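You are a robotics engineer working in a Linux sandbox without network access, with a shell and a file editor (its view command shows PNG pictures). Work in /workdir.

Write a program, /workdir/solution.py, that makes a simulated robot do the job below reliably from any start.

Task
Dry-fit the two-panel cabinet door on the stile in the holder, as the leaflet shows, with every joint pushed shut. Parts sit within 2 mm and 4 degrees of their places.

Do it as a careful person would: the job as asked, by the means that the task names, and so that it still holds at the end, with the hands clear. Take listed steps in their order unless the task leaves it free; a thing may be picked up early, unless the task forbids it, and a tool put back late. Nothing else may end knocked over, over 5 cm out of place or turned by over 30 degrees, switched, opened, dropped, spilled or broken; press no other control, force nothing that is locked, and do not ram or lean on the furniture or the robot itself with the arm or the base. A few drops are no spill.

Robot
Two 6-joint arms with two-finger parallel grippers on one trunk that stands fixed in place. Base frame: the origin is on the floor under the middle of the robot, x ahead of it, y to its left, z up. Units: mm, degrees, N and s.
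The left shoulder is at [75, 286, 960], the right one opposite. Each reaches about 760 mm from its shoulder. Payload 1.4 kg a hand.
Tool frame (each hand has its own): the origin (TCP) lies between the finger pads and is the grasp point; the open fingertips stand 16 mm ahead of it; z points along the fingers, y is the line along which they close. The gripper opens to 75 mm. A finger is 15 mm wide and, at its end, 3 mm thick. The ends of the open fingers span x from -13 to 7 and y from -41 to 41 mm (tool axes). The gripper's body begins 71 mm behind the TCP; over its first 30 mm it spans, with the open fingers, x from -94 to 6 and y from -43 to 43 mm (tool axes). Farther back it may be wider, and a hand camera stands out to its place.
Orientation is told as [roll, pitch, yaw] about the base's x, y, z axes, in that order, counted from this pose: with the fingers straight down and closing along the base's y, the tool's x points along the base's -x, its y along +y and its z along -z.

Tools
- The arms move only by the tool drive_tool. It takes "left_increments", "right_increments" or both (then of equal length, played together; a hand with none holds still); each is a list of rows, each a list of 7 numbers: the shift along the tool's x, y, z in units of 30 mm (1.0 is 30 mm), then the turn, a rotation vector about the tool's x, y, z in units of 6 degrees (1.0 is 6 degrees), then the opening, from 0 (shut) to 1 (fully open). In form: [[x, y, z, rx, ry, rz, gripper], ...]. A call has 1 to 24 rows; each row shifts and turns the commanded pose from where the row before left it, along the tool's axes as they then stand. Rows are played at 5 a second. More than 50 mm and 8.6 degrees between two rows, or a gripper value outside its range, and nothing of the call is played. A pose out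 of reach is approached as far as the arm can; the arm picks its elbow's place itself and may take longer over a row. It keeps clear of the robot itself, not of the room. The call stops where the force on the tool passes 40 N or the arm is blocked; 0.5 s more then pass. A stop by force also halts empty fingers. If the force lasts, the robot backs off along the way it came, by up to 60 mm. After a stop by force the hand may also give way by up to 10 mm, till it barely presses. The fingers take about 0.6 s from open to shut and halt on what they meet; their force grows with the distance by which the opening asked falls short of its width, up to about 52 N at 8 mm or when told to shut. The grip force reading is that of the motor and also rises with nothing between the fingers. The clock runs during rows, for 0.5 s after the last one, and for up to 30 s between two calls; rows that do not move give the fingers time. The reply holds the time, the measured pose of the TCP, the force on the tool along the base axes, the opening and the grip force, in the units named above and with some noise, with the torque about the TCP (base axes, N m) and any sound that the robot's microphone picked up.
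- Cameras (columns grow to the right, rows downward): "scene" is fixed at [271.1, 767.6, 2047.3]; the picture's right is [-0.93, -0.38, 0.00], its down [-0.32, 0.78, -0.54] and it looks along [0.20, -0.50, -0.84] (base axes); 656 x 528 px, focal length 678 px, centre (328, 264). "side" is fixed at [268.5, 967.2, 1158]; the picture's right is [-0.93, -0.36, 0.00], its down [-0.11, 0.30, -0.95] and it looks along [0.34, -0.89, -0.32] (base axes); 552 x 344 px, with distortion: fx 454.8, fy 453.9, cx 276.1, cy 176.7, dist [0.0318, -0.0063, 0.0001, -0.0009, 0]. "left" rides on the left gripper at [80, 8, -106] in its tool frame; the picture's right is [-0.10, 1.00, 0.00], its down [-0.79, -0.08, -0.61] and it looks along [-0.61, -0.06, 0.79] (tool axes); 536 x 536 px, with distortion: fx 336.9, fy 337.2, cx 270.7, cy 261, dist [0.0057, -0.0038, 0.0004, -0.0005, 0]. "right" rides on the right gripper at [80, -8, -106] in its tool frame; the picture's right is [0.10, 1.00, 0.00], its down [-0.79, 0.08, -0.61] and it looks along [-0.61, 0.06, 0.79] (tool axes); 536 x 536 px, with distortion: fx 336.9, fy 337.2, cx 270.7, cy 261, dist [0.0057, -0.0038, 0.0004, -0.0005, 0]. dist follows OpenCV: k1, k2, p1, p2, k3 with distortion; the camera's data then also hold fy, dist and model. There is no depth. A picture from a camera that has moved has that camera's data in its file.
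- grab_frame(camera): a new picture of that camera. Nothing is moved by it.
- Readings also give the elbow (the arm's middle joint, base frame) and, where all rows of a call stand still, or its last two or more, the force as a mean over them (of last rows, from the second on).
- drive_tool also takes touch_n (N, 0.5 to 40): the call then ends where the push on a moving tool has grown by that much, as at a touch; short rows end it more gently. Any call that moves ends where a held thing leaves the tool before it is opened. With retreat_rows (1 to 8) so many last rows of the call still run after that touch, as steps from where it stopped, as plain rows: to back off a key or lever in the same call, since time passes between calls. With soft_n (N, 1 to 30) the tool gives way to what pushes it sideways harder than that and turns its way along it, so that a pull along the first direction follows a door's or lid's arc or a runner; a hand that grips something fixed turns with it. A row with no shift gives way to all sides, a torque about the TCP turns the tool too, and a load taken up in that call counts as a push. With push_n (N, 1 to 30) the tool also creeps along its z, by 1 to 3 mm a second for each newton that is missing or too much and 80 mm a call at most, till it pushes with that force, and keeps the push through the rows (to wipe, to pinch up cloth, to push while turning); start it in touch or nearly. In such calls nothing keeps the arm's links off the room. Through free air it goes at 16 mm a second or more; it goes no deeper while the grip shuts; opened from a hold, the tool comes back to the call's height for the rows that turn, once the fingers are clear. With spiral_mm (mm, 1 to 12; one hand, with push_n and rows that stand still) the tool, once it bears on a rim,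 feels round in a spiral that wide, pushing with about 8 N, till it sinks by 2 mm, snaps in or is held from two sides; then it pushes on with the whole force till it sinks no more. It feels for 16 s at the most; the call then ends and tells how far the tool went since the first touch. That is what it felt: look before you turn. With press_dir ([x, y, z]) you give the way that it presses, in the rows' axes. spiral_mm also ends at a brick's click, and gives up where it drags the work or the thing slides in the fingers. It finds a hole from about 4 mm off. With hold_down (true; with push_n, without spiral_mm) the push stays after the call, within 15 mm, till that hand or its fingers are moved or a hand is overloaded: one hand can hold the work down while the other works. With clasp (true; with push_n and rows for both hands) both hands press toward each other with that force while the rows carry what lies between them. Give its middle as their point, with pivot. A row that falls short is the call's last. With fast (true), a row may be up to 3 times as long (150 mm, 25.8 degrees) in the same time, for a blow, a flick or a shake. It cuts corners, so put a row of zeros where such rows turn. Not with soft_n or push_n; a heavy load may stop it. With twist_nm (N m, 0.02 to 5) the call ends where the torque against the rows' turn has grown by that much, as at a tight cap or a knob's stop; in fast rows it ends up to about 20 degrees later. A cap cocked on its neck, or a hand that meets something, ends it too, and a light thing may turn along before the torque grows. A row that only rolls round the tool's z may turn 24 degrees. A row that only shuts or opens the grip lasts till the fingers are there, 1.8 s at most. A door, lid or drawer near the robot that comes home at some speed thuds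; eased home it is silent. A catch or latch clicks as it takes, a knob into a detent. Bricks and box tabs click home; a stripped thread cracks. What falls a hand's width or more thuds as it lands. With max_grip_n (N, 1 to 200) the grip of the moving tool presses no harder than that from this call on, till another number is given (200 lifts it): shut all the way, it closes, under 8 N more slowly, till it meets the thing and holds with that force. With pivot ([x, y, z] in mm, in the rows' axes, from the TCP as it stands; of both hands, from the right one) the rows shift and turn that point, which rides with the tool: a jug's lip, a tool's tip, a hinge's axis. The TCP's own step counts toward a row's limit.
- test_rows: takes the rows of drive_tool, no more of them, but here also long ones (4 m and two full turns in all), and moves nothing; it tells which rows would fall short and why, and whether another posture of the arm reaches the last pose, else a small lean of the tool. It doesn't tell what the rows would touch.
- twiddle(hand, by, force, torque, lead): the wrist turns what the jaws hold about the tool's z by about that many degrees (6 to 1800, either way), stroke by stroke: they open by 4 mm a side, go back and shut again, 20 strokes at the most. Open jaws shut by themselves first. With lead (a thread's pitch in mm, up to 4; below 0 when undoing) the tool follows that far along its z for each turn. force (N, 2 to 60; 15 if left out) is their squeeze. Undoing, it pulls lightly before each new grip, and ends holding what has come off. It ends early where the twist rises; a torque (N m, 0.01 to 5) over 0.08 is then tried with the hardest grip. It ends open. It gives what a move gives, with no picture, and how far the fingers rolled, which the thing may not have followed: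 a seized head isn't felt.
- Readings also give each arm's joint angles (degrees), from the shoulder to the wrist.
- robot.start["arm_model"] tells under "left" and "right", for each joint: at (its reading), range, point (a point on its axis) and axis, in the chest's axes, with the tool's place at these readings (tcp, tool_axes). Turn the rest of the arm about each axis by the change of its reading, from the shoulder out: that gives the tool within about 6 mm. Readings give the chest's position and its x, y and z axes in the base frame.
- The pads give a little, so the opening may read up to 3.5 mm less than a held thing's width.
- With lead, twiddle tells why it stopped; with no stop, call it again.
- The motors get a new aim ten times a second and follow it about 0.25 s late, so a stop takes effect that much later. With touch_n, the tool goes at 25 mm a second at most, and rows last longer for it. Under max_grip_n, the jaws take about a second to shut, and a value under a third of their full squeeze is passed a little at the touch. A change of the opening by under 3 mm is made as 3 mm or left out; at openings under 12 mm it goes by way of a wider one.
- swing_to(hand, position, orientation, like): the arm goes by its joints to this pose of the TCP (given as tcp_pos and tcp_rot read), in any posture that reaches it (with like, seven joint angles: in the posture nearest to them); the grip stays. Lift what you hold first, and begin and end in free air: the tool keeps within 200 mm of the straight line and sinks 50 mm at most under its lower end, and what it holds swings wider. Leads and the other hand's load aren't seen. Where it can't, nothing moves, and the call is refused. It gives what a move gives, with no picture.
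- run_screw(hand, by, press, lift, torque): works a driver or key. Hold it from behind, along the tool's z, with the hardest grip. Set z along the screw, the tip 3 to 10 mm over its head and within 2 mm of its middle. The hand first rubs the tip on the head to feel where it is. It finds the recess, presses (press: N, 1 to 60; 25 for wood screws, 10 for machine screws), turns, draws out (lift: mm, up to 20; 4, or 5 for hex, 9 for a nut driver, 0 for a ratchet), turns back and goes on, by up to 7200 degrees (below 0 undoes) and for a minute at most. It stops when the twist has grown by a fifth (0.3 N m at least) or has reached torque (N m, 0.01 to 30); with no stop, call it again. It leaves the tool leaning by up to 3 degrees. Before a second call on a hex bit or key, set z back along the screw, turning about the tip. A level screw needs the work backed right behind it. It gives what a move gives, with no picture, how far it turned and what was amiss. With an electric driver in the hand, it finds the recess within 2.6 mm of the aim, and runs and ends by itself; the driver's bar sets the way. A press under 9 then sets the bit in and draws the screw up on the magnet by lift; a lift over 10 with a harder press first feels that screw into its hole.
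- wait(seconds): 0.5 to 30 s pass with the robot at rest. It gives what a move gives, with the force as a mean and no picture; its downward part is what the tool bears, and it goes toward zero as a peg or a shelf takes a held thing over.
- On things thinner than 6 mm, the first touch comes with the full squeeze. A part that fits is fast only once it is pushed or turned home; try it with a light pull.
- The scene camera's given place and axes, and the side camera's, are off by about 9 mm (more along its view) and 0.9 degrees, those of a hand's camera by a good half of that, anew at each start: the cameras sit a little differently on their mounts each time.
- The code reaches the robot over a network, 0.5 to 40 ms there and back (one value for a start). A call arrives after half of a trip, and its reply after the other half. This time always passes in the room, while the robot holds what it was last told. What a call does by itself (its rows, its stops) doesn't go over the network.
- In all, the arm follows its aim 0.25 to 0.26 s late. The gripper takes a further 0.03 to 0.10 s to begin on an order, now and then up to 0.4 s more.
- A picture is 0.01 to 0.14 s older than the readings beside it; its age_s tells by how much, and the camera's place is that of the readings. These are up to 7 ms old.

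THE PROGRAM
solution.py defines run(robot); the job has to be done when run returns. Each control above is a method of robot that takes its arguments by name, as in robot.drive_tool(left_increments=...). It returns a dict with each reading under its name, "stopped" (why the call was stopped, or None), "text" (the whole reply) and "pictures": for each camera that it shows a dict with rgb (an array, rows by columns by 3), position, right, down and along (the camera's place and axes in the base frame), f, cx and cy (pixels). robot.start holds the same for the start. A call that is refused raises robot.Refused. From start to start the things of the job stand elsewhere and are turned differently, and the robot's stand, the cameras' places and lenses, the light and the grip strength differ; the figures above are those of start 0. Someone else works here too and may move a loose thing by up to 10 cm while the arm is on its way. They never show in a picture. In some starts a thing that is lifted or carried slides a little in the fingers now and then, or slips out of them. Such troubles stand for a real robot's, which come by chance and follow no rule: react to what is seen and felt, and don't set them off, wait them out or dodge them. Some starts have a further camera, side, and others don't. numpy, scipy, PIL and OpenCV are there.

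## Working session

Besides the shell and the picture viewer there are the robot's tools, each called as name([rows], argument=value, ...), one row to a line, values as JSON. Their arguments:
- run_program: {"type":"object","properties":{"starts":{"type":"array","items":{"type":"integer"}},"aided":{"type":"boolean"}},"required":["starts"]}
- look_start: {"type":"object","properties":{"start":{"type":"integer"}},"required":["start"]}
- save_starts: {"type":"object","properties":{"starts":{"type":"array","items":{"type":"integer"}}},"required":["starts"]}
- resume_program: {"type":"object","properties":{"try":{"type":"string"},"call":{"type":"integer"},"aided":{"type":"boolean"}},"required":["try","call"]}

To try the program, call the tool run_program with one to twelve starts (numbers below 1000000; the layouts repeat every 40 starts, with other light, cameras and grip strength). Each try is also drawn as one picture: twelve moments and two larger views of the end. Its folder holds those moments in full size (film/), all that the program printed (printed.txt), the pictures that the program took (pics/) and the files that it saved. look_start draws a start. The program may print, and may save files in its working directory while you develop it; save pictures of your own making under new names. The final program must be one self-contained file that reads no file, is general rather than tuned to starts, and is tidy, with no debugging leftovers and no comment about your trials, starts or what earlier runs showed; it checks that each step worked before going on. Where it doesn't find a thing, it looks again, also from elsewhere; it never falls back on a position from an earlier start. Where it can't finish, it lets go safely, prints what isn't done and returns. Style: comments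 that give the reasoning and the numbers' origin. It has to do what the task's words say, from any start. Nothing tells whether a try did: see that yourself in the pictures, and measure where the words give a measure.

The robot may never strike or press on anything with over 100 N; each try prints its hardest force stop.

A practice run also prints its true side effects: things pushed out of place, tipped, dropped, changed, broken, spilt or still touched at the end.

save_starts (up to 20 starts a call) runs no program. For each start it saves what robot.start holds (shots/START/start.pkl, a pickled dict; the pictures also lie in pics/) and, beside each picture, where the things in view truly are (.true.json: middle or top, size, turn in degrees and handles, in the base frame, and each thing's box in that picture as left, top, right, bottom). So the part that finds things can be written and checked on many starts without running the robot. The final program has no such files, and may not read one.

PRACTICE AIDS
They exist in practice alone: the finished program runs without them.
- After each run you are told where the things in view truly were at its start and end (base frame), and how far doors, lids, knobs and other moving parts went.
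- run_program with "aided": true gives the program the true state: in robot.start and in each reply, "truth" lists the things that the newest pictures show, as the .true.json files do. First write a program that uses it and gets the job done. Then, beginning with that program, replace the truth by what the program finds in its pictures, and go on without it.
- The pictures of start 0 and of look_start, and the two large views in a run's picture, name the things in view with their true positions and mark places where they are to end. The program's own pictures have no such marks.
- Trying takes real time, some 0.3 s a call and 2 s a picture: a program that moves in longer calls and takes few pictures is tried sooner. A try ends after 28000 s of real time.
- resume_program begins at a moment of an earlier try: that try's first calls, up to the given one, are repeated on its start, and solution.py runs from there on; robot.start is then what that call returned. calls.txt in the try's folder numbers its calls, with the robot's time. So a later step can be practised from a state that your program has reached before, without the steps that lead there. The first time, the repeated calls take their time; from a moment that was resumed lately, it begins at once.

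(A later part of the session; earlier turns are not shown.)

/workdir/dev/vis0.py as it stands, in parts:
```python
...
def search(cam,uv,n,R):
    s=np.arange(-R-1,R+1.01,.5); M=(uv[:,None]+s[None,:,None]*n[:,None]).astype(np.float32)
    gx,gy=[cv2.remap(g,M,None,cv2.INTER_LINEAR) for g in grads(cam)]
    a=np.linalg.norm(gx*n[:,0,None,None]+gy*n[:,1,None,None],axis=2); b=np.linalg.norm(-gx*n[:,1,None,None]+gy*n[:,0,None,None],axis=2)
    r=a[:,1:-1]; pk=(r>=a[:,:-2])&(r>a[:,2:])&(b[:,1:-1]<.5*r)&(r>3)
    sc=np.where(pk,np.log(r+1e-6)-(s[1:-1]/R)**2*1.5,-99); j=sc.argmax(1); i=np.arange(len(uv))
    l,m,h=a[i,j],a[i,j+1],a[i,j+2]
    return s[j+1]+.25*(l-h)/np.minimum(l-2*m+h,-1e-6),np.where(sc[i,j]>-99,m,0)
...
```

View /workdir/dev/m.png

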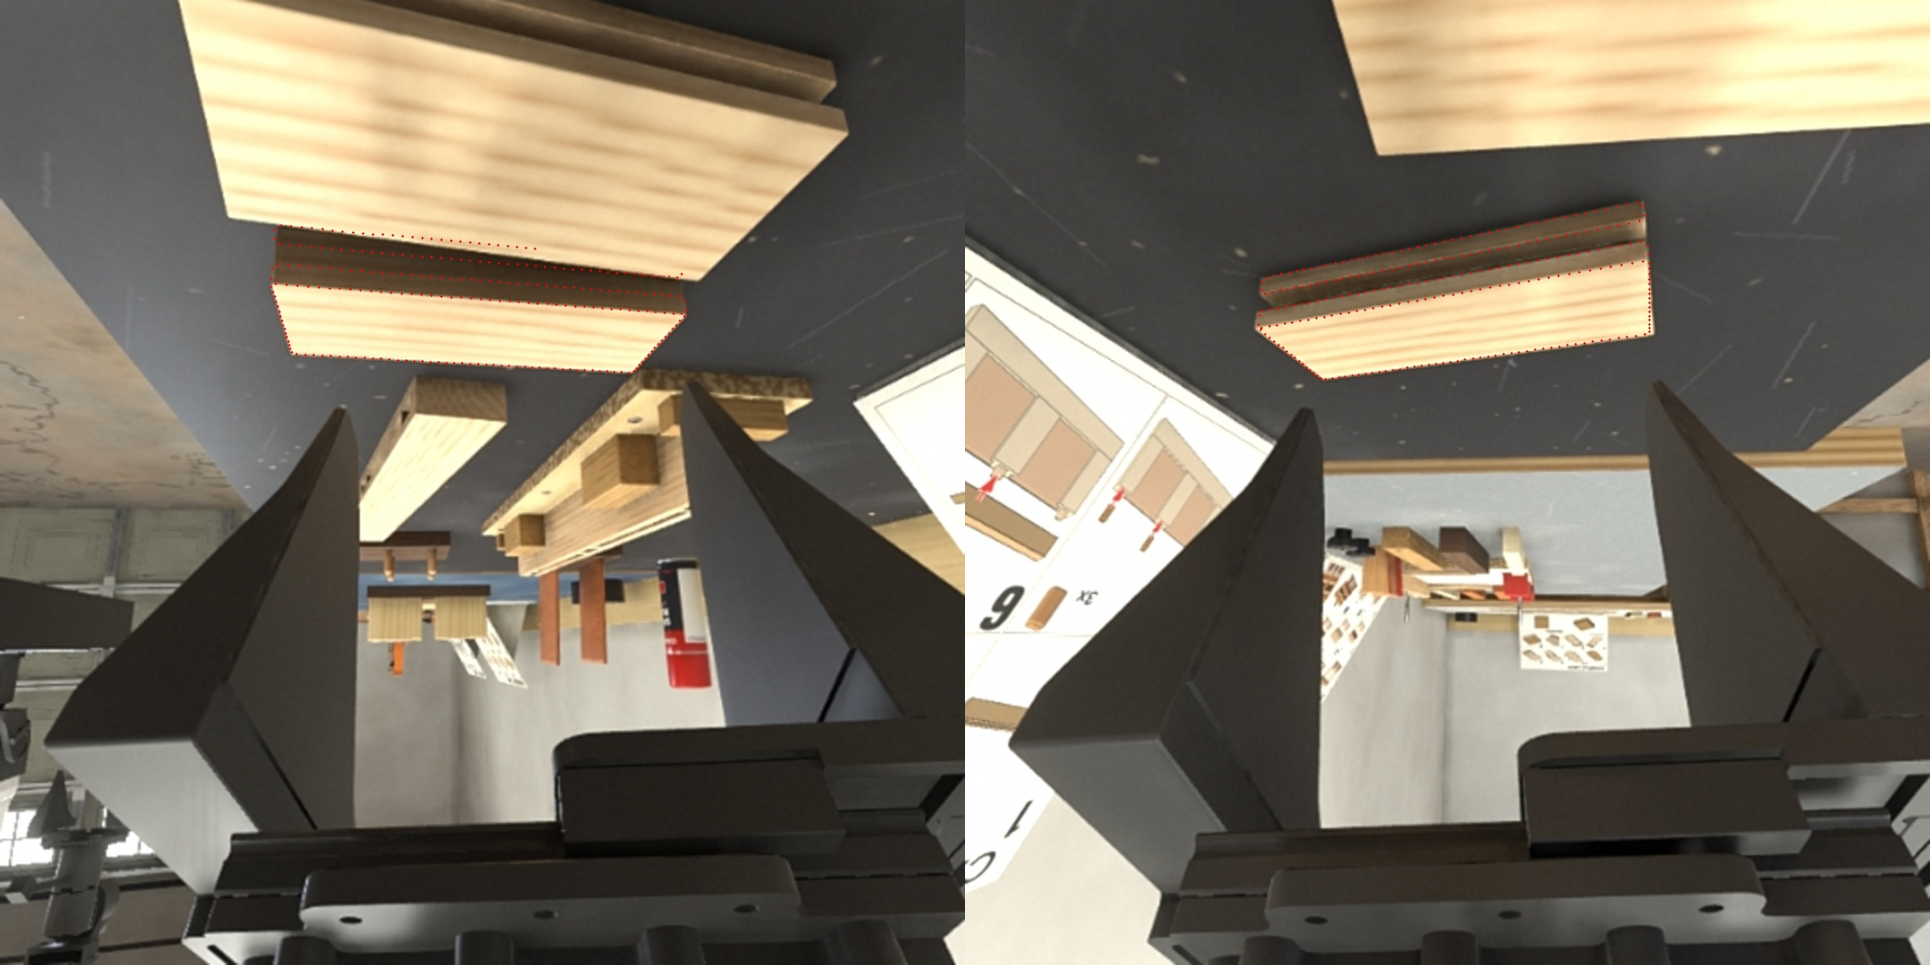

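```bash
cd /workdir && python3 - <<'E'
import glob,re,numpy as np
rows=[]
for f in sorted(glob.glob('runs/04[0-9]*/trace.txt')):
    stage='survey'
    for l in open(f):
        if '=====' in l: stage='fit'
        m=re.search(r'groove (\w+) (-?1) (\d+) \[(.*?)\]',l)
        if m:
            v=np.array(m[4].split(),float); rows.append((stage,m[1],int(m[2]),int(m[3]),v[2:].min()/v[:2].mean(),v[2:].min()/v[:2].min(),f[5:17],v))
for st in('survey','fit'):
  for n in('rail','stile'):
    for s in(1,-1):
        r=sorted([(round(a[5],2),round(a[4],2)) for a in rows if a[:3]==(st,n,s)])
        print(st,n,s,len(r),' '.join('%.2f/%.2f'%x for x in r if .6<x[0]<1.0))
for a in rows:
    if .72<a[5]<.97: print(a)
E
```

```text
survey rail 1 41 0.62/0.58 0.64/0.55 0.64/0.57 0.66/0.55 0.68/0.55 0.69/0.58 0.70/0.55 0.71/0.59 0.73/0.60 0.73/0.64 0.79/0.68 0.89/0.74 0.90/0.78
survey rail -1 34 0.63/0.44
survey stile 1 86 0.61/0.57 0.61/0.57 0.62/0.56 0.62/0.58 0.63/0.59 0.64/0.59 0.65/0.58 0.65/0.59 0.65/0.60 0.65/0.61 0.65/0.61 0.66/0.58 0.67/0.61 0.67/0.61 0.68/0.62 0.70/0.65 0.72/0.66 0.73/0.64 0.75/0.68 0.85/0.80 0.89/0.83
survey stile -1 13 0.88/0.81 0.95/0.88 0.96/0.93 0.97/0.95 0.98/0.94
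fit rail 1 95 0.61/0.56 0.66/0.58 0.69/0.61 0.70/0.65 0.76/0.73 0.78/0.69 0.80/0.71 0.81/0.71 0.88/0.73 0.95/0.92
fit rail -1 43 0.96/0.93 0.98/0.93 0.98/0.93 0.98/0.93 0.99/0.94 0.99/0.99
fit stile 1 252 0.61/0.56 0.61/0.56 0.61/0.56 0.61/0.56 0.61/0.57 0.61/0.58 0.61/0.58 0.62/0.57 0.62/0.58 0.62/0.58 0.62/0.58 0.62/0.58 0.62/0.59 0.62/0.61 0.62/0.61 0.62/0.61 0.63/0.55 0.63/0.56 0.63/0.59 0.63/0.59 0.63/0.62 0.64/0.62 0.65/0.60 0.66/0.49 0.66/0.64 0.67/0.65 0.68/0.62 0.69/0.64 0.74/0.71 0.75/0.67 0.75/0.69 0.76/0.69 0.76/0.72 0.77/0.72 0.77/0.73 0.78/0.69 0.78/0.72 0.78/0.73 0.79/0.71 0.81/0.73 0.83/0.78 0.87/0.81 0.91/0.67 0.92/0.75 0.96/0.93 0.98/0.90
fit stile -1 159 0.65/0.57 0.68/0.62 0.68/0.62 0.68/0.62 0.69/0.63 0.70/0.63 0.70/0.63 0.73/0.68 0.74/0.68 0.74/0.69 0.74/0.71 0.74/0.72 0.75/0.72 0.75/0.73 0.75/0.74 0.76/0.71 0.76/0.72 0.76/0.72 0.78/0.74 0.78/0.74 0.78/0.74 0.78/0.75 0.78/0.75 0.79/0.75 0.79/0.75 0.80/0.74 0.80/0.75 0.80/0.76 0.80/0.76 0.81/0.75 0.81/0.78 0.84/0.77 0.84/0.80 0.85/0.78 0.85/0.79 0.86/0.82 0.86/0.85 0.89/0.81 0.89/0.81 0.91/0.82 0.91/0.83 0.92/0.83 0.92/0.84 0.92/0.87 0.92/0.92 0.93/0.82 0.93/0.83 0.94/0.85 0.95/0.84 0.95/0.85 0.95/0.87 0.95/0.87 0.95/0.94 0.95/0.95 0.96/0.84 0.96/0.85 0.96/0.86 0.96/0.87 0.96/0.87 0.96/0.90 0.97/0.85 0.97/0.85 0.97/0.87 0.97/0.88 0.97/0.96 0.98/0.85 0.98/0.85 0.98/0.88 0.98/0.88 0.98/0.88 0.98/0.97 0.98/0.98 0.98/0.98 0.98/0.98 0.98/0.98 0.99/0.90 0.99/0.90 0.99/0.97 0.99/0.97 0.99/0.98 0.99/0.99 0.99/0.99 0.99/0.99 0.99/0.99 0.99/0.99 0.99/0.99 0.99/0.99
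('fit', 'rail', 1, 40, np.float64(0.7140726006961711), np.float64(0.799554565701559), '040_start77/', array([ 89.8, 111.3,  86.1,  75.6,  71.8]))
('fit', 'stile', -1, 38, np.float64(0.9376518218623482), np.float64(0.946078431372549), '040_start77/', array([61.2, 62.3, 58.1, 57.9, 60.5]))
('fit', 'stile', -1, 30, np.float64(0.8736783528102393), np.float64(0.9235294117647059), '040_start77/', array([85. , 94.7, 83.5, 79.8, 78.5]))
('fit', 'rail', 1, 40, np.float64(0.6897959183673469), np.float64(0.7788018433179723), '040_start77/', array([ 86.8, 109.2,  82. ,  69.4,  67.6]))
('fit', 'stile', -1, 29, np.float64(0.9000564652738566), np.float64(0.9567827130852342), '040_start77/', array([83.3, 93.8, 83.6, 84.2, 79.7]))
('fit', 'stile', -1, 40, np.float64(0.6839492553778268), np.float64(0.7354685646500594), '040_start77/', array([84.3, 97. , 65.5, 62.6, 62. ]))
('fit', 'rail', 1, 40, np.float64(0.7116499736425936), np.float64(0.8064516129032258), '040_start77/', array([ 83.7, 106. ,  81.8,  68.8,  67.5]))
('fit', 'stile', -1, 30, np.float64(0.8506385341476956), np.float64(0.8626126126126126), '043_start77/', array([88.8, 91.3, 89.5, 79.5, 76.6]))
('survey', 'stile', 1, 40, np.float64(0.6805266805266805), np.float64(0.7473363774733638), '045_start68/', array([65.7, 78.6, 53.5, 49.1, 50.6]))
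('survey', 'rail', 1, 40, np.float64(0.6379440665154951), np.float64(0.7250859106529209), '045_start68/', array([74.1, 58.2, 43.5, 42.2, 51.1]))
('survey', 'rail', 1, 40, np.float64(0.5994344957587182), np.float64(0.7310344827586207), '045_start74/', array([43.5, 62.6, 36.5, 33.3, 31.8]))
('fit', 'stile', 1, 11, np.float64(0.9329685362517101), np.float64(0.9578651685393258), '047_start122', array([35.6, 37.5, 34.1, 34.2, 34.6]))
('fit', 'rail', 1, 40, np.float64(0.7307001795332136), np.float64(0.8781014023732471), '047_start122', array([ 92.7, 130.1,  91.5,  82.9,  81.4]))
('fit', 'stile', -1, 20, np.float64(0.7917448405253285), np.float64(0.8465396188565697), '047_start134', array([113.5,  99.7,  84.4,  91.8, 105.8]))
('fit', 'stile', -1, 20, np.float64(0.8202409638554217), np.float64(0.858728557013118), '047_start134', array([ 99.1, 108.4, 103. ,  92.3,  85.1]))
('fit', 'stile', 1, 17, np.float64(0.6917098445595856), np.float64(0.7458100558659219), '047_start134', array([71.6, 82.8, 60. , 54.7, 53.4]))
('fit', 'stile', 1, 17, np.float64(0.690865093768905), np.float64(0.7643908969210174), '047_start134', array([74.7, 90.6, 62.2, 61.2, 57.1]))
('fit', 'stile', 1, 18, np.float64(0.7153945666235445), np.float64(0.7821782178217821), '047_start134', array([70.7, 83.9, 61.1, 56.6, 55.3]))
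('fit', 'stile', 1, 17, np.float64(0.694555112881806), np.float64(0.7771173848439822), '047_start134', array([67.3, 83.3, 59.6, 54.1, 52.3]))
('fit', 'stile', -1, 24, np.float64(0.747844827586207), np.float64(0.7789001122334457), '047_start134', array([96.5, 89.1, 69.4, 75.1, 88.2]))
('fit', 'stile', -1, 18, np.float64(0.8335112059765207), np.float64(0.9330943847072878), '047_start134', array([103.7,  83.7,  78.1,  78.5,  89.4]))
('fit', 'stile', -1, 23, np.float64(0.768389662027833), np.float64(0.8420479302832244), '047_start134', array([109.4,  91.8,  77.4,  77.3,  88.5]))
('fit', 'stile', -1, 18, np.float64(0.8201680672268908), np.float64(0.9115815691158158), '047_start134', array([98.2, 80.3, 73.2, 73.7, 81.7]))
('fit', 'stile', -1, 24, np.float64(0.7530487804878048), np.float64(0.8089519650655022), '047_start134', array([105.2,  91.6,  74.1,  75.8,  89.8]))
('fit', 'stile', -1, 18, np.float64(0.8668197474167624), np.float64(0.9617834394904459), '047_start134', array([95.7, 78.5, 75.5, 78.4, 83.1]))
('fit', 'stile', -1, 24, np.float64(0.6839328537170264), np.float64(0.7268093781855249), '047_start134', array([110.4,  98.1,  71.3,  84.3, 100.2]))
('fit', 'stile', -1, 21, np.float64(0.7175112895132965), np.float64(0.7582184517497349), '047_start134', array([ 94.3, 105. ,  97.5,  77.4,  71.5]))
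('fit', 'stile', 1, 17, np.float64(0.6686567164179105), np.float64(0.7476635514018691), '047_start134', array([74.9, 92.6, 64.4, 58.5, 56. ]))
('fit', 'stile', 1, 22, np.float64(0.7253588516746411), np.float64(0.7726809378185525), '047_start134', array([ 98.1, 110.9,  89.1,  77.5,  75.8]))
('fit', 'stile', -1, 18, np.float64(0.808921036769138), np.float64(0.8887417218543046), '047_start134', array([90.4, 75.5, 67.1, 69.7, 77.7]))
('fit', 'stile', -1, 17, np.float64(0.6857142857142857), np.float64(0.7350199733688416), '047_start134', array([85.9, 75.1, 55.2, 57.8, 61.9]))
('fit', 'stile', 1, 21, np.float64(0.7831149927219796), np.float64(0.8302469135802469), '047_start134', array([ 97.2, 108.9,  90.7,  80.7,  82.9]))
('fit', 'stile', -1, 18, np.float64(0.8269454123112661), np.float64(0.9058524173027991), '047_start134', array([93.6, 78.6, 71.2, 73.1, 77.4]))
('fit', 'stile', 1, 22, np.float64(0.7070506454816287), np.float64(0.7439916405433646), '047_start134', array([ 95.7, 105.7,  90.8,  79.2,  71.2]))
('fit', 'stile', -1, 18, np.float64(0.8371014492753623), np.float64(0.9639519359145527), '047_start134', array([97.6, 74.9, 72.2, 77.2, 81.5]))
('fit', 'stile', -1, 23, np.float64(0.7442528735632183), np.float64(0.7985611510791367), '047_start134', array([111.5,  97.3,  77.7,  80.5,  98.1]))
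('fit', 'stile', -1, 23, np.float64(0.7412518482010843), np.float64(0.7760577915376676), '047_start134', array([106. ,  96.9,  75.2,  83.1,  99.6]))
('fit', 'stile', -1, 18, np.float64(0.8512639623750736), np.float64(0.9576719576719578), '047_start134', array([94.5, 75.6, 72.4, 73.7, 82.6]))
('fit', 'stile', -1, 23, np.float64(0.7846889952153109), np.float64(0.8136714443219404), '047_start134', array([97.4, 90.7, 73.8, 76.9, 84.6]))
('fit', 'stile', 1, 22, np.float64(0.7313195548489667), np.float64(0.7805429864253394), '047_start134', array([ 88.4, 100.3,  86.4,  73.6,  69. ]))
('fit', 'stile', -1, 18, np.float64(0.8492146596858638), np.float64(0.9386574074074073), '047_start134', array([104.6,  86.4,  81.1,  82.7,  89.6]))
('fit', 'stile', -1, 25, np.float64(0.7529286474973376), np.float64(0.7899441340782123), '047_start134', array([98.3, 89.5, 70.7, 72.3, 90.9]))
('fit', 'stile', -1, 18, np.float64(0.8203821656050956), np.float64(0.9279538904899135), '047_start134', array([87.6, 69.4, 64.4, 67.8, 77.3]))
('fit', 'stile', 1, 22, np.float64(0.7346171911695631), np.float64(0.8086866597724922), '047_start134', array([ 96.7, 116.2,  96. ,  81.9,  78.2]))
('fit', 'stile', -1, 18, np.float64(0.826888756692445), np.float64(0.91688654353562), '047_start134', array([92.3, 75.8, 69.5, 71. , 76.4]))
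('fit', 'stile', -1, 24, np.float64(0.7205034084950184), np.float64(0.7557755775577557), '047_start134', array([99.8, 90.9, 68.7, 75. , 85.3]))
('fit', 'stile', -1, 17, np.float64(0.8121546961325967), np.float64(0.8898305084745763), '047_start134', array([98.4, 82.6, 79.6, 73.5, 81.8]))
('fit', 'stile', -1, 24, np.float64(0.720164609053498), np.float64(0.7518796992481204), '047_start134', array([101.3,  93.1,  70. ,  82. ,  97.4]))
('fit', 'stile', -1, 18, np.float64(0.8576576576576578), np.float64(0.9571045576407509), '047_start134', array([91.9, 74.6, 72. , 71.4, 79.5]))
('fit', 'stile', -1, 24, np.float64(0.7117863720073665), np.float64(0.7432692307692308), '047_start134', array([113.2, 104. ,  77.3,  83.3, 100.9]))
('fit', 'stile', -1, 18, np.float64(0.8408113091579595), np.float64(0.9539748953974896), '047_start134', array([91. , 71.7, 68.4, 72.4, 75.3]))
('fit', 'stile', -1, 25, np.float64(0.7372225090345896), np.float64(0.7811816192560175), '047_start134', array([102.3,  91.4,  71.4,  74.1,  82. ]))
('fit', 'stile', -1, 27, np.float64(0.736118455843469), np.float64(0.7767857142857143), '047_start134', array([99.5, 89.6, 69.6, 73.5, 93.7]))
('fit', 'stile', -1, 18, np.float64(0.8512990602542841), np.float64(0.9506172839506173), '047_start134', array([99.9, 81. , 77. , 78.3, 85.8]))
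('fit', 'stile', -1, 25, np.float64(0.7981275599765945), np.float64(0.8419753086419753), '047_start134', array([89.9, 81. , 68.2, 69.7, 79.8]))
('fit', 'stile', -1, 18, np.float64(0.8705463182897863), np.float64(0.9544270833333334), '047_start134', array([91.6, 76.8, 73.3, 77.2, 80. ]))
('fit', 'stile', 1, 23, np.float64(0.7188940092165899), np.float64(0.7699901283316881), '047_start134', array([101.3, 115.7,  89.3,  78. ,  80.2]))
('fit', 'stile', -1, 18, np.float64(0.8453105968331305), np.float64(0.96927374301676), '047_start134', array([92.6, 71.6, 72. , 69.4, 78.7]))
('fit', 'stile', -1, 25, np.float64(0.7085038653933606), np.float64(0.7607421875), '047_start134', array([117.5, 102.4,  77.9,  82.4, 101.4]))
('fit', 'stile', -1, 17, np.float64(0.838785046728972), np.float64(0.922879177377892), '047_start134', array([93.4, 77.8, 71.8, 73.1, 77.6]))
('fit', 'stile', -1, 25, np.float64(0.759005580923389), np.float64(0.7982924226254001), '047_start134', array([103.4,  93.7,  74.8,  77.8,  87.7]))
('fit', 'stile', -1, 25, np.float64(0.7303543913713405), np.float64(0.7507919746568109), '047_start134', array([100. ,  94.7,  71.1,  77.4,  92.6]))
('fit', 'stile', -1, 26, np.float64(0.7540805223068552), np.float64(0.7866061293984109), '047_start134', array([95.7, 88.1, 69.3, 71.7, 91.8]))
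('fit', 'stile', -1, 25, np.float64(0.7758346581875994), np.float64(0.8541423570595099), '047_start134', array([103. ,  85.7,  73.2,  77.8,  87.1]))
('fit', 'stile', -1, 18, np.float64(0.8666666666666666), np.float64(0.9497005988023952), '047_start134', array([99.5, 83.5, 79.3, 80.1, 86.6]))
('fit', 'stile', -1, 24, np.float64(0.7511885895404119), np.float64(0.7961926091825308), '047_start134', array([100. ,  89.3,  71.1,  71.3,  81.4]))
('fit', 'stile', -1, 18, np.float64(0.8668341708542714), np.float64(0.9691011235955056), '047_start134', array([88. , 71.2, 70.6, 69. , 74.5]))
('fit', 'stile', 1, 23, np.float64(0.7197485594552122), np.float64(0.7633333333333334), '047_start134', array([ 90. , 100.9,  88.9,  70.9,  68.7]))
('fit', 'stile', -1, 24, np.float64(0.7151277013752456), np.float64(0.7443762781186094), '047_start134', array([105.8,  97.8,  72.8,  79.7, 100.3]))
('fit', 'stile', -1, 18, np.float64(0.8684043229497774), np.float64(0.9565826330532212), '047_start134', array([85.9, 71.4, 68.3, 70.6, 75.1]))
('fit', 'stile', -1, 25, np.float64(0.7505133470225872), np.float64(0.7818181818181817), '047_start134', array([101.3,  93.5,  73.1,  76.3,  84.3]))
('fit', 'stile', -1, 25, np.float64(0.7381837493361656), np.float64(0.7505399568034558), '047_start134', array([95.7, 92.6, 69.5, 77.6, 94.6]))
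('fit', 'stile', -1, 25, np.float64(0.7573001436093824), np.float64(0.7973790322580644), '047_start134', array([109.7,  99.2,  79.1,  83.5,  95. ]))
('survey', 'stile', 1, 20, np.float64(0.8250089831117499), np.float64(0.893385214007782), '048_start134', array([128.5, 149.8, 138.3, 116.4, 114.8]))
('survey', 'stile', 1, 15, np.float64(0.7965412004069174), np.float64(0.8492407809110628), '048_start134', array([ 92.2, 104.4,  88.4,  78.3,  82.1]))
('survey', 'rail', 1, 40, np.float64(0.679431747992588), np.float64(0.7913669064748201), '049_start166', array([69.5, 92.4, 62.9, 57.6, 55. ]))
('fit', 'stile', 1, 40, np.float64(0.8125), np.float64(0.8666666666666667), '049_start167', array([1.7, 1.5, 1.5, 1.3, 1.5]))
('fit', 'stile', -1, 24, np.float64(0.923076923076923), np.float64(0.923076923076923), '049_start167', array([1.3, 1.3, 1.3, 1.2, 1.3]))
('fit', 'stile', 1, 38, np.float64(0.7499999999999999), np.float64(0.923076923076923), '049_start167', array([1.3, 1.9, 1.4, 1.4, 1.2]))
('fit', 'stile', 1, 37, np.float64(0.6666666666666666), np.float64(0.9090909090909091), '049_start167', array([1.1, 1.9, 1.1, 1.4, 1. ]))
('fit', 'stile', -1, 36, np.float64(0.9473684210526316), np.float64(0.9473684210526316), '049_start167', array([1.9, 1.9, 1.8, 1.9, 1.9]))
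('fit', 'stile', 1, 40, np.float64(0.7096774193548389), np.float64(0.7857142857142858), '049_start167', array([1.7, 1.4, 1.3, 1.4, 1.1]))
('survey', 'rail', 1, 40, np.float64(0.7378516624040922), np.float64(0.8863287250384025), '049_start170', array([65.1, 91.3, 62.9, 58.2, 57.7]))
('survey', 'stile', 1, 40, np.float64(0.638904734740445), np.float64(0.7349081364829396), '049_start171', array([76.2, 99.1, 64.7, 56. , 56.2]))
('fit', 'rail', 1, 17, np.float64(0.9198834668608885), np.float64(0.946067415730337), '049_start177', array([141.1, 133.5, 126.3, 137.1, 135.2]))
('survey', 'stile', 1, 40, np.float64(0.6565158978952081), np.float64(0.7207472959685348), '049_start185', array([101.7, 121.6,  83. ,  74.2,  73.3]))
('survey', 'stile', -1, 18, np.float64(0.9312406576980566), np.float64(0.955521472392638), '049_start185', array([137.2, 130.4, 145.9, 135.4, 124.6]))
('survey', 'stile', -1, 27, np.float64(0.8812191842223218), np.float64(0.9451923076923077), '049_start185', array([119.1, 104. , 116.4, 105.8,  98.3]))
('survey', 'stile', -1, 27, np.float64(0.8087279480037141), np.float64(0.881578947368421), '049_start185', array([ 98.8, 116.6,  87.1,  96.7, 111.9]))
('survey', 'rail', 1, 40, np.float64(0.7801188546731497), np.float64(0.8991282689912827), '049_start188', array([104.8,  80.3,  72.2,  72.7,  81.2]))
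('fit', 'rail', 1, 40, np.float64(0.733365711510442), np.float64(0.7641700404858299), '049_start192', array([107.1,  98.8, 117.6, 105.6,  75.5]))
('fit', 'rail', -1, 25, np.float64(0.926247288503254), np.float64(0.9638826185101581), '049_start192', array([95.8, 88.6, 85.4, 92. , 89.8]))
```

```bash
cd /workdir && ./trc 166 | awk -F'[][]' '$2>=527 && $2<=780' | grep -v "still\|] above\|] look" | cut -c1-220 | head -120
```

```text
[527] seated right rail [-0.9 -0. -0.4 -0.9 -0.1 -0.4] []
[527] true -0.3834336343443496 [([647.0, -68.0, 862.0], 89.0, 180)]
[527] ===== left panel
[532] show L130
[532] drag 0.61 right 0 [54.2 0. 4.4 147.4 0. -103.2] -30.0 [-6.4 -14. 0.1 -0. -0. -32.8]
[542] pinch 30.3 [-1.7 0. 0.6]
[543] pinch 22.5 [0.1 -0.4 -0.2]
[544] MOVED panel stand [8. -4. 0. -13.]
[544] pinch 14.7 [-2.9 0.6 -0.8]
[545] MOVED panel stand [10. -14. 0. -17.]
[545] pinch 5.4 [-2. 1.8 1.5]
[546] MOVED panel stand [-33. 28. 0. -2.]
[547] dragged [-3.5 -3.5 -0. -0.3 -0.1 0.8] [-0.3 0.9 0.1]
[555] examine stand right share 0.77/328 like 0.96 [707.6 -253.5 753.5 0. 0. -120.8]
[555] show L134
[555] show L135
[555] plan 4.3 right [61.5 0. 58. 127.3 0. -127.3] {'lean': 0, 'slant': 0, 'spare': 20, 'cost': 0.0} (np.float64(18.0), 133)
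[562] clamped 5.1 [0.5 0. -0.4 -0. -0.1 -0.]
[564] lifted True [679.8 -239. 854.5] [-0.5 -0.9 0.] [-0. 0. 1.] [([651.0, -242.0, 854.0], -122.0, 3), ([699.0, -277.0, 818.0], -122.0, 0)]
[564] plan 3.7 right [62.5 -0.1 57.2 126.2 -0.1 -128.2] None (np.float64(18.0), 133)
[570] line 7 [-0.8 1.6 7.3 -2.4 1.6 7.2]
[575] line 4 [-3.5 1.9 5.4 -1.9 2. 3.9]
[582] line 4 [0.8 -0.5 -2. 0.1 -0.5 -1.3]
[582] cant [1. 1.4 0.3 -0.9 -0.5 0.3]
[586] dab 0 [-0.7 0.7 -0.1] [-6.8 -2. -0.7]
[590] dab 0 [-0.9 0.7 3.1] [-7.7 -4.7 -0.6]
[591] dab 1.2 [-0.6 -0.3 0.5] [2.1 1.1 2.4]
[593] entered [0.5 1.6 134.3 0.5 1.6 133.1] [2.1 1.1 2.4] [0.5 0.]
[596] entered [-1.3 0.6 131.6 -1.3 0.9 130.9] [-4.2 -1.8 -0.2] [3.3 3.6]
[596] sunk in 12.0 11.336178701452637 131.6016099195275 [-3.1 0.5 0.1 0.3 -0.1 -1.1]
[601] stood up 25 18.890211957033888 [-0. 1.8 -0.3 -0.3 0.2 -0.3] 19.205187764797984
[604] followed [-26.8 6.6 8.3 -3.7 -6.5 -6. -4.7 -8.7 -21.5 -23.4 -25. -26.1 -28.1 -29.3 -30.9 -31.8 -32.2 -29.7] [0.2 -0. 2.4 0.2 -0. 4.7]
[606] seated left panel [0.2 0.2 2. 0.2 -0.2 4.7] [-0. -0.]
[606] joggle left 1.1 [-4.4 0. 72.2 177.3 -0. 31.3] {'lean': 20, 'slant': 0, 'spare': 30.0, 'cost': 0.6400000000000001}
[621] pinched 10.2
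[622] raised [1.6 9.7 -2.1 -1.8 0.6 -0.6] [([636.0, 173.0, 861.0], -90.0, 9), ([699.0, -277.0, 818.0], -122.0, 0), ([677.0, -260.0, 753.0], -122.0, 0)]
[623] drive_tool ['stopped in row 3 (left hand): the force on the tool passed its limit at 40 N (the readings are from after the stop); the commanded pose is now the measured one']
[623] PRINT setback: the left arm was stopped: stopped in row 3 (left hand): the force on the tool passed its limit at 40 N (the readings are from after the stop); the commanded pose is now the measured one
[623] SETBACK the left arm was stopped: stopped in row 3 (left hand): the force on the tool passed its limit at 40 N (the readings are from after the stop); the commanded pose is now the measured one
[626] drive_tool ['heard: thud']
[627] ADRIFT left [5.1 -2. 17.2 3.3 0. -0.8]
[631] ===== left panel
[641] PRINT setback: the panel is not in its seat
[641] SETBACK the panel is not in its seat
[647] ===== left panel
[648] find panel 0.27 [730.9 -178.6 812. 0. -0. -56.6]
[651] find panel 0.31 [670.3 180.1 860.5 -0. -0. -88.8]
[653] find panel 0.36 [835.9 -365.4 743. 86.3 -30.2 -30.2]
[655] find panel 0.28 [442. 387. 811.9 -0. -0.1 -175.1]
[657] find panel 0.20 [625.9 530.6 812. -0. 0. -46.5]
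[661] find panel 0.41 [843.5 -283. 743. 2.1 -126.3 -126.3]
[663] find panel 0.50 [875.1 -269. 743. 70.9 -66.7 -66.7]
[665] ev 8 margin 19.3 [60.5 3. 72.]
[665] examine panel right share 0.71/28 like 0.62 [873.7 -273.9 743.2 1. -90.1 1.3]
[665] show L158
[667] ev -37 margin 5.9 [60.5 3. 72.]
[667] examine panel right share 0.01/102 like 0.00 [874.7 -268.6 743.4 23.6 -87.3 -18.9]
[667] show L160
[671] drive_tool ['stopped in row 22 (left hand): the held thing left the tool; the commanded pose is now the measured one']
[676] ev -11 margin 2.3 [60.5 3. 72.]
[676] examine panel right share 0.04/33 like 0.50 [870.6 -269.3 742.5 70.2 -66.7 -65.7]
[676] show L162
[679] find panel 0.69 [766.2 -105.2 743. 89.8 -7. -7.]
[682] ev 46 margin 65.0 [60.5 3. 72.]
[682] examine panel right share 0.77/134 like 0.79 [769.9 -95.9 750.5 89.7 -6.6 -16.2]
[682] show L164
[682] show L165
[682] plan 4.7 right [61.5 0. 58. 127.3 0. -127.3] {'lean': 0, 'slant': 0, 'spare': 20, 'cost': 0.0} (np.float64(18.0), 133)
[695] clamped 5.1 [0.8 0. 1. -0. -0.1 -0.]
[697] lifted True [730.4 -271.7 856.3] [-0.5 -0.9 0.] [0. 0. 1.] [([697.0, -276.0, 856.0], -122.0, 0)]
[697] plan 3.6 right [61.5 -0.1 57.3 -127.5 0.2 126.9] None (np.float64(18.0), 133)
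[703] line 7 [-8.4 2. 10.3 -10. 2. 9.7]
[710] line 4 [-0.8 1. -1.8 -0.9 1. -1.7]
[716] line 4 [-0.9 1.6 1.2 0.1 1.6 -0.1]
[717] FAR 0 right [2.5 6.2 1.5 -0.3 0. 0.7] [-0.3 1.7 -4.1 2.1 -0. -0.4] [-5.9 -3.2 -1.8]
[723] line 4 [-0.2 1. -8.3 1.2 1.1 -9.2]
[730] line 4 [1.2 -1. 0.3 -0.6 -1. 1.1]
[735] cant [1. 1.4 0.4 -0.9 -0.5 0.4]
[740] dab 0 [-0.8 2. 6.4] [0.6 0.3 1.]
[745] dab 0 [-2.4 0.8 -0.4] [3.8 2. -0.5]
[750] dab 0 [-3.3 -0.4 3.2] [-3.1 -1.9 -0.8]
[751] dab 1.2 [-2. 0. -0.] [4.5 1.1 1.9]
[753] entered [2. 1.6 131.4 2. 2. 131.5] [4.5 1.1 1.9] [0.8 -0.1]
[756] entered [-0.7 1.1 129.9 -0.7 0.7 129.3] [-8.2 -4.8 -1.1] [4.5 4.7]
[756] sunk in 12.0 11.336178701452637 129.87949586381797 [-0.7 1.9 0. 0.3 -0.1 -0.5]
[761] stood up 25 18.890211957033888 [-3.1 3.7 -1.1 -0.2 -0.3 0.1] 19.068371442585374
[764] followed [-53.5 -6.3 1.8 -12. -12.5 -11.4 -7.2 -11.3 -27.3 -31.8 -34.9 -37.4 -43.9 -52.1 -52.5 -54.7 -55.5 -62.1] [-0.1 -0.1 5.6 -0.1 -0.2 4.6]
[772] PRINT setback: the panel is not in its seat
[772] SETBACK the panel is not in its seat
[778] ===== left panel
[779] find panel 0.58 [606.9 316. 743. 87.6 -24. -24.]
```

```bash
cd /workdir && ./trc 166 | awk -F'[][]' '$2>=590 && $2<=645' | grep "] look" | cut -c1-330; ./trc 166 | awk -F'[][]' '$2>=750 && $2<=775' | grep "] look" | cut -c1-330
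```

```text
[593] look L142 ['left', 'right'] True sup 0.76/655 | panel 0.70/194 [-0.4 0.1 -0.2 0. -0.4 0.2] | stile 0.77/381 [0. 0.1 0. -0.1 -0. -0.] | rail 0.90/100 [-0.1 -0.1 0. 0.3 0. -0.8] | rail 0.83/143 [0.1 -0.1 0. -0. 0. 0.6] | rail 0.56/72 [-
[596] look L143 ['left', 'right'] True sup 0.76/569 | panel 0.68/186 [0.5 0.1 -0.2 0. -0.3 0.1] | stile 0.77/303 [0.2 -0.1 0.1 0.2 0.1 -0.] | rail 0.98/101 [0.1 0.1 0. -0.6 0. -0.5] | rail 0.73/108 [0. -0. 0. -0.2 0. 0.1] | rail 0.63/38 [0.
[604] look L144 ['left', 'right'] True sup 0.75/399 | stile 0.72/319 [-0.1 0. -0. -0. -0. -0.] | rail 0.94/100 [-0. 0.1 0. 0.1 0. -1.3] | rail 0.77/78 [-0. -0. 0. 0.1 0. -1.5] | rail 0.56/78 [0. 0. 0. -0.1 0. -0.2] | rail 0.77/256 [0. 0. 0.
[606] look L145 ['left', 'right'] True sup 0.74/425 | panel 0.65/26 [0. 0. -0.2 0.1 -0.2 0.] | stile 0.71/346 [-0.1 0. -0. -0. -0. -0.] | rail 0.94/99 [-0. 0.1 0. 0. 0. -1.3] | rail 0.74/78 [-0. -0. 0. 0.1 0. -1.5] | rail 0.56/78 [0. 0. 0. 
[611] look L146 ['left'] True sup 0.78/405 | panel 0.83/58 [0.1 -0.1 0.6 0. 1.1 -0.] | stile 0.75/289 [-0.1 -0. 0.1 -0.1 0. -0.] | rail 0.93/83 [-0.3 0. 0. -0.1 0. -1.1] | rail 0.67/59 [0.1 0. 0. -0.1 0. -0.6] | rail 0.00/0 [0. 0. 0. 0. 0. 
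[618] look L147 ['left'] True sup 0.76/395 | panel 0.80/54 [0. 0. 0.2 0.1 0.1 0.] | stile 0.72/270 [-0.1 0. 0. -0.2 -0. -0.] | rail 0.92/67 [-0.1 -0. 0. -0.1 0. -1.6] | rail 0.64/66 [0. 0. 0. -0.1 0. -0.6] | rail 0.00/0 [0. 0. 0. 0. 0. 0.] 
[633] look L148 ['left', 'right'] False sup 0.00/0 | panel 0.00/0 [0. 0. 0. 0. 0. 0.] | stile 0.00/0 [0. 0. 0. 0. 0. 0.] | rail 0.00/0 [0. 0. 0. 0. 0. 0.] | rail 0.00/0 [0. 0. 0. 0. 0. 0.] | rail 0.00/0 [0. 0. 0. 0. 0. 0.] | panel 0.00/0 [0
[637] look L149 ['left', 'right'] False sup 0.65/508 | panel 0.00/5 [0. 0. 0. 0. 0. 0.] | stile 0.61/374 [0. 0. 0. 0. 0. 0.] | rail 0.13/104 [0. 0. 0. 0. 0. 0.] | rail 0.79/81 [0. 0. 0. 0. 0. 0.] | rail 0.91/92 [0. 0. 0. 0. 0. 0.] | panel 0
[641] look L150 ['left', 'right'] False sup 0.50/1180 | panel 0.13/87 [0. 0. 0. 0. 0. 0.] | stile 0.49/883 [0. 0. 0. 0. 0. 0.] | rail 0.07/216 [0. 0. 0. 0. 0. 0.] | rail 0.74/252 [0. 0. 0. 0. 0. 0.] | rail 0.92/93 [0. 0. 0. 0. 0. 0.] | pane
[753] look L174 ['left', 'right'] True sup 0.69/595 | panel 0.69/149 [0. 0. -0.3 -0.1 0.3 0.1] | stile 0.65/365 [0.1 0.1 0. -0.1 0. -0.] | rail 0.32/101 [0. -0.1 0. 0.4 0. -0.3] | rail 0.86/123 [0. 0.2 0. -0.4 0. 0.8] | rail 0.75/74 [0. -0.
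[756] look L175 ['left', 'right'] True sup 0.63/523 | panel 0.64/163 [-0.4 0. -0.1 -0.1 -0.1 0.] | stile 0.57/279 [-0. -0.1 0. 0.3 0. -0.] | rail 0.41/102 [-0. 0.1 0. -0.2 0. -0.6] | rail 0.72/97 [0. 0.1 0. -0. 0. -0.2] | rail 0.63/28 [0. -
[764] look L176 ['left', 'right'] True sup 0.66/412 | stile 0.61/333 [0.1 0.1 -0. -0.1 -0. -0.] | rail 0.31/101 [-0. -0.1 0. 0.6 0. -0.4] | rail 0.81/90 [0. 0.1 0. -0.5 0. 0.9] | rail 0.76/77 [0. -0.1 0. -0.1 0. -0.4] | rail 0.61/269 [0. 0.
[766] look L177 ['left', 'right'] False sup 0.65/455 | panel 0.18/23 [0. 0. 0. 0. 0. 0.] | stile 0.61/375 [0. 0. 0. 0. 0. 0.] | rail 0.30/99 [0. 0. 0. 0. 0. 0.] | rail 0.85/111 [0. 0. 0. 0. 0. 0.] | rail 0.75/77 [0. 0. 0. 0. 0. 0.] | panel 
[769] look L178 ['left', 'right'] False sup 0.70/503 | panel 0.00/31 [0. 0. 0. 0. 0. 0.] | stile 0.65/360 [0. 0. 0. 0. 0. 0.] | rail 0.16/79 [0. 0. 0. 0. 0. 0.] | rail 0.84/110 [0. 0. 0. 0. 0. 0.] | rail 0.93/52 [0. 0. 0. 0. 0. 0.] | panel 
[772] look L179 ['left', 'right'] False sup 0.59/1071 | panel 0.10/105 [0. 0. 0. 0. 0. 0.] | stile 0.53/822 [0. 0. 0. 0. 0. 0.] | rail 0.13/184 [0. 0. 0. 0. 0. 0.] | rail 0.71/262 [0. 0. 0. 0. 0. 0.] | rail 0.94/54 [0. 0. 0. 0. 0. 0.] | pan
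```

```bash
cd /workdir && ./mo 166 144 147 -s 0.9
```

```text
(no output)
```

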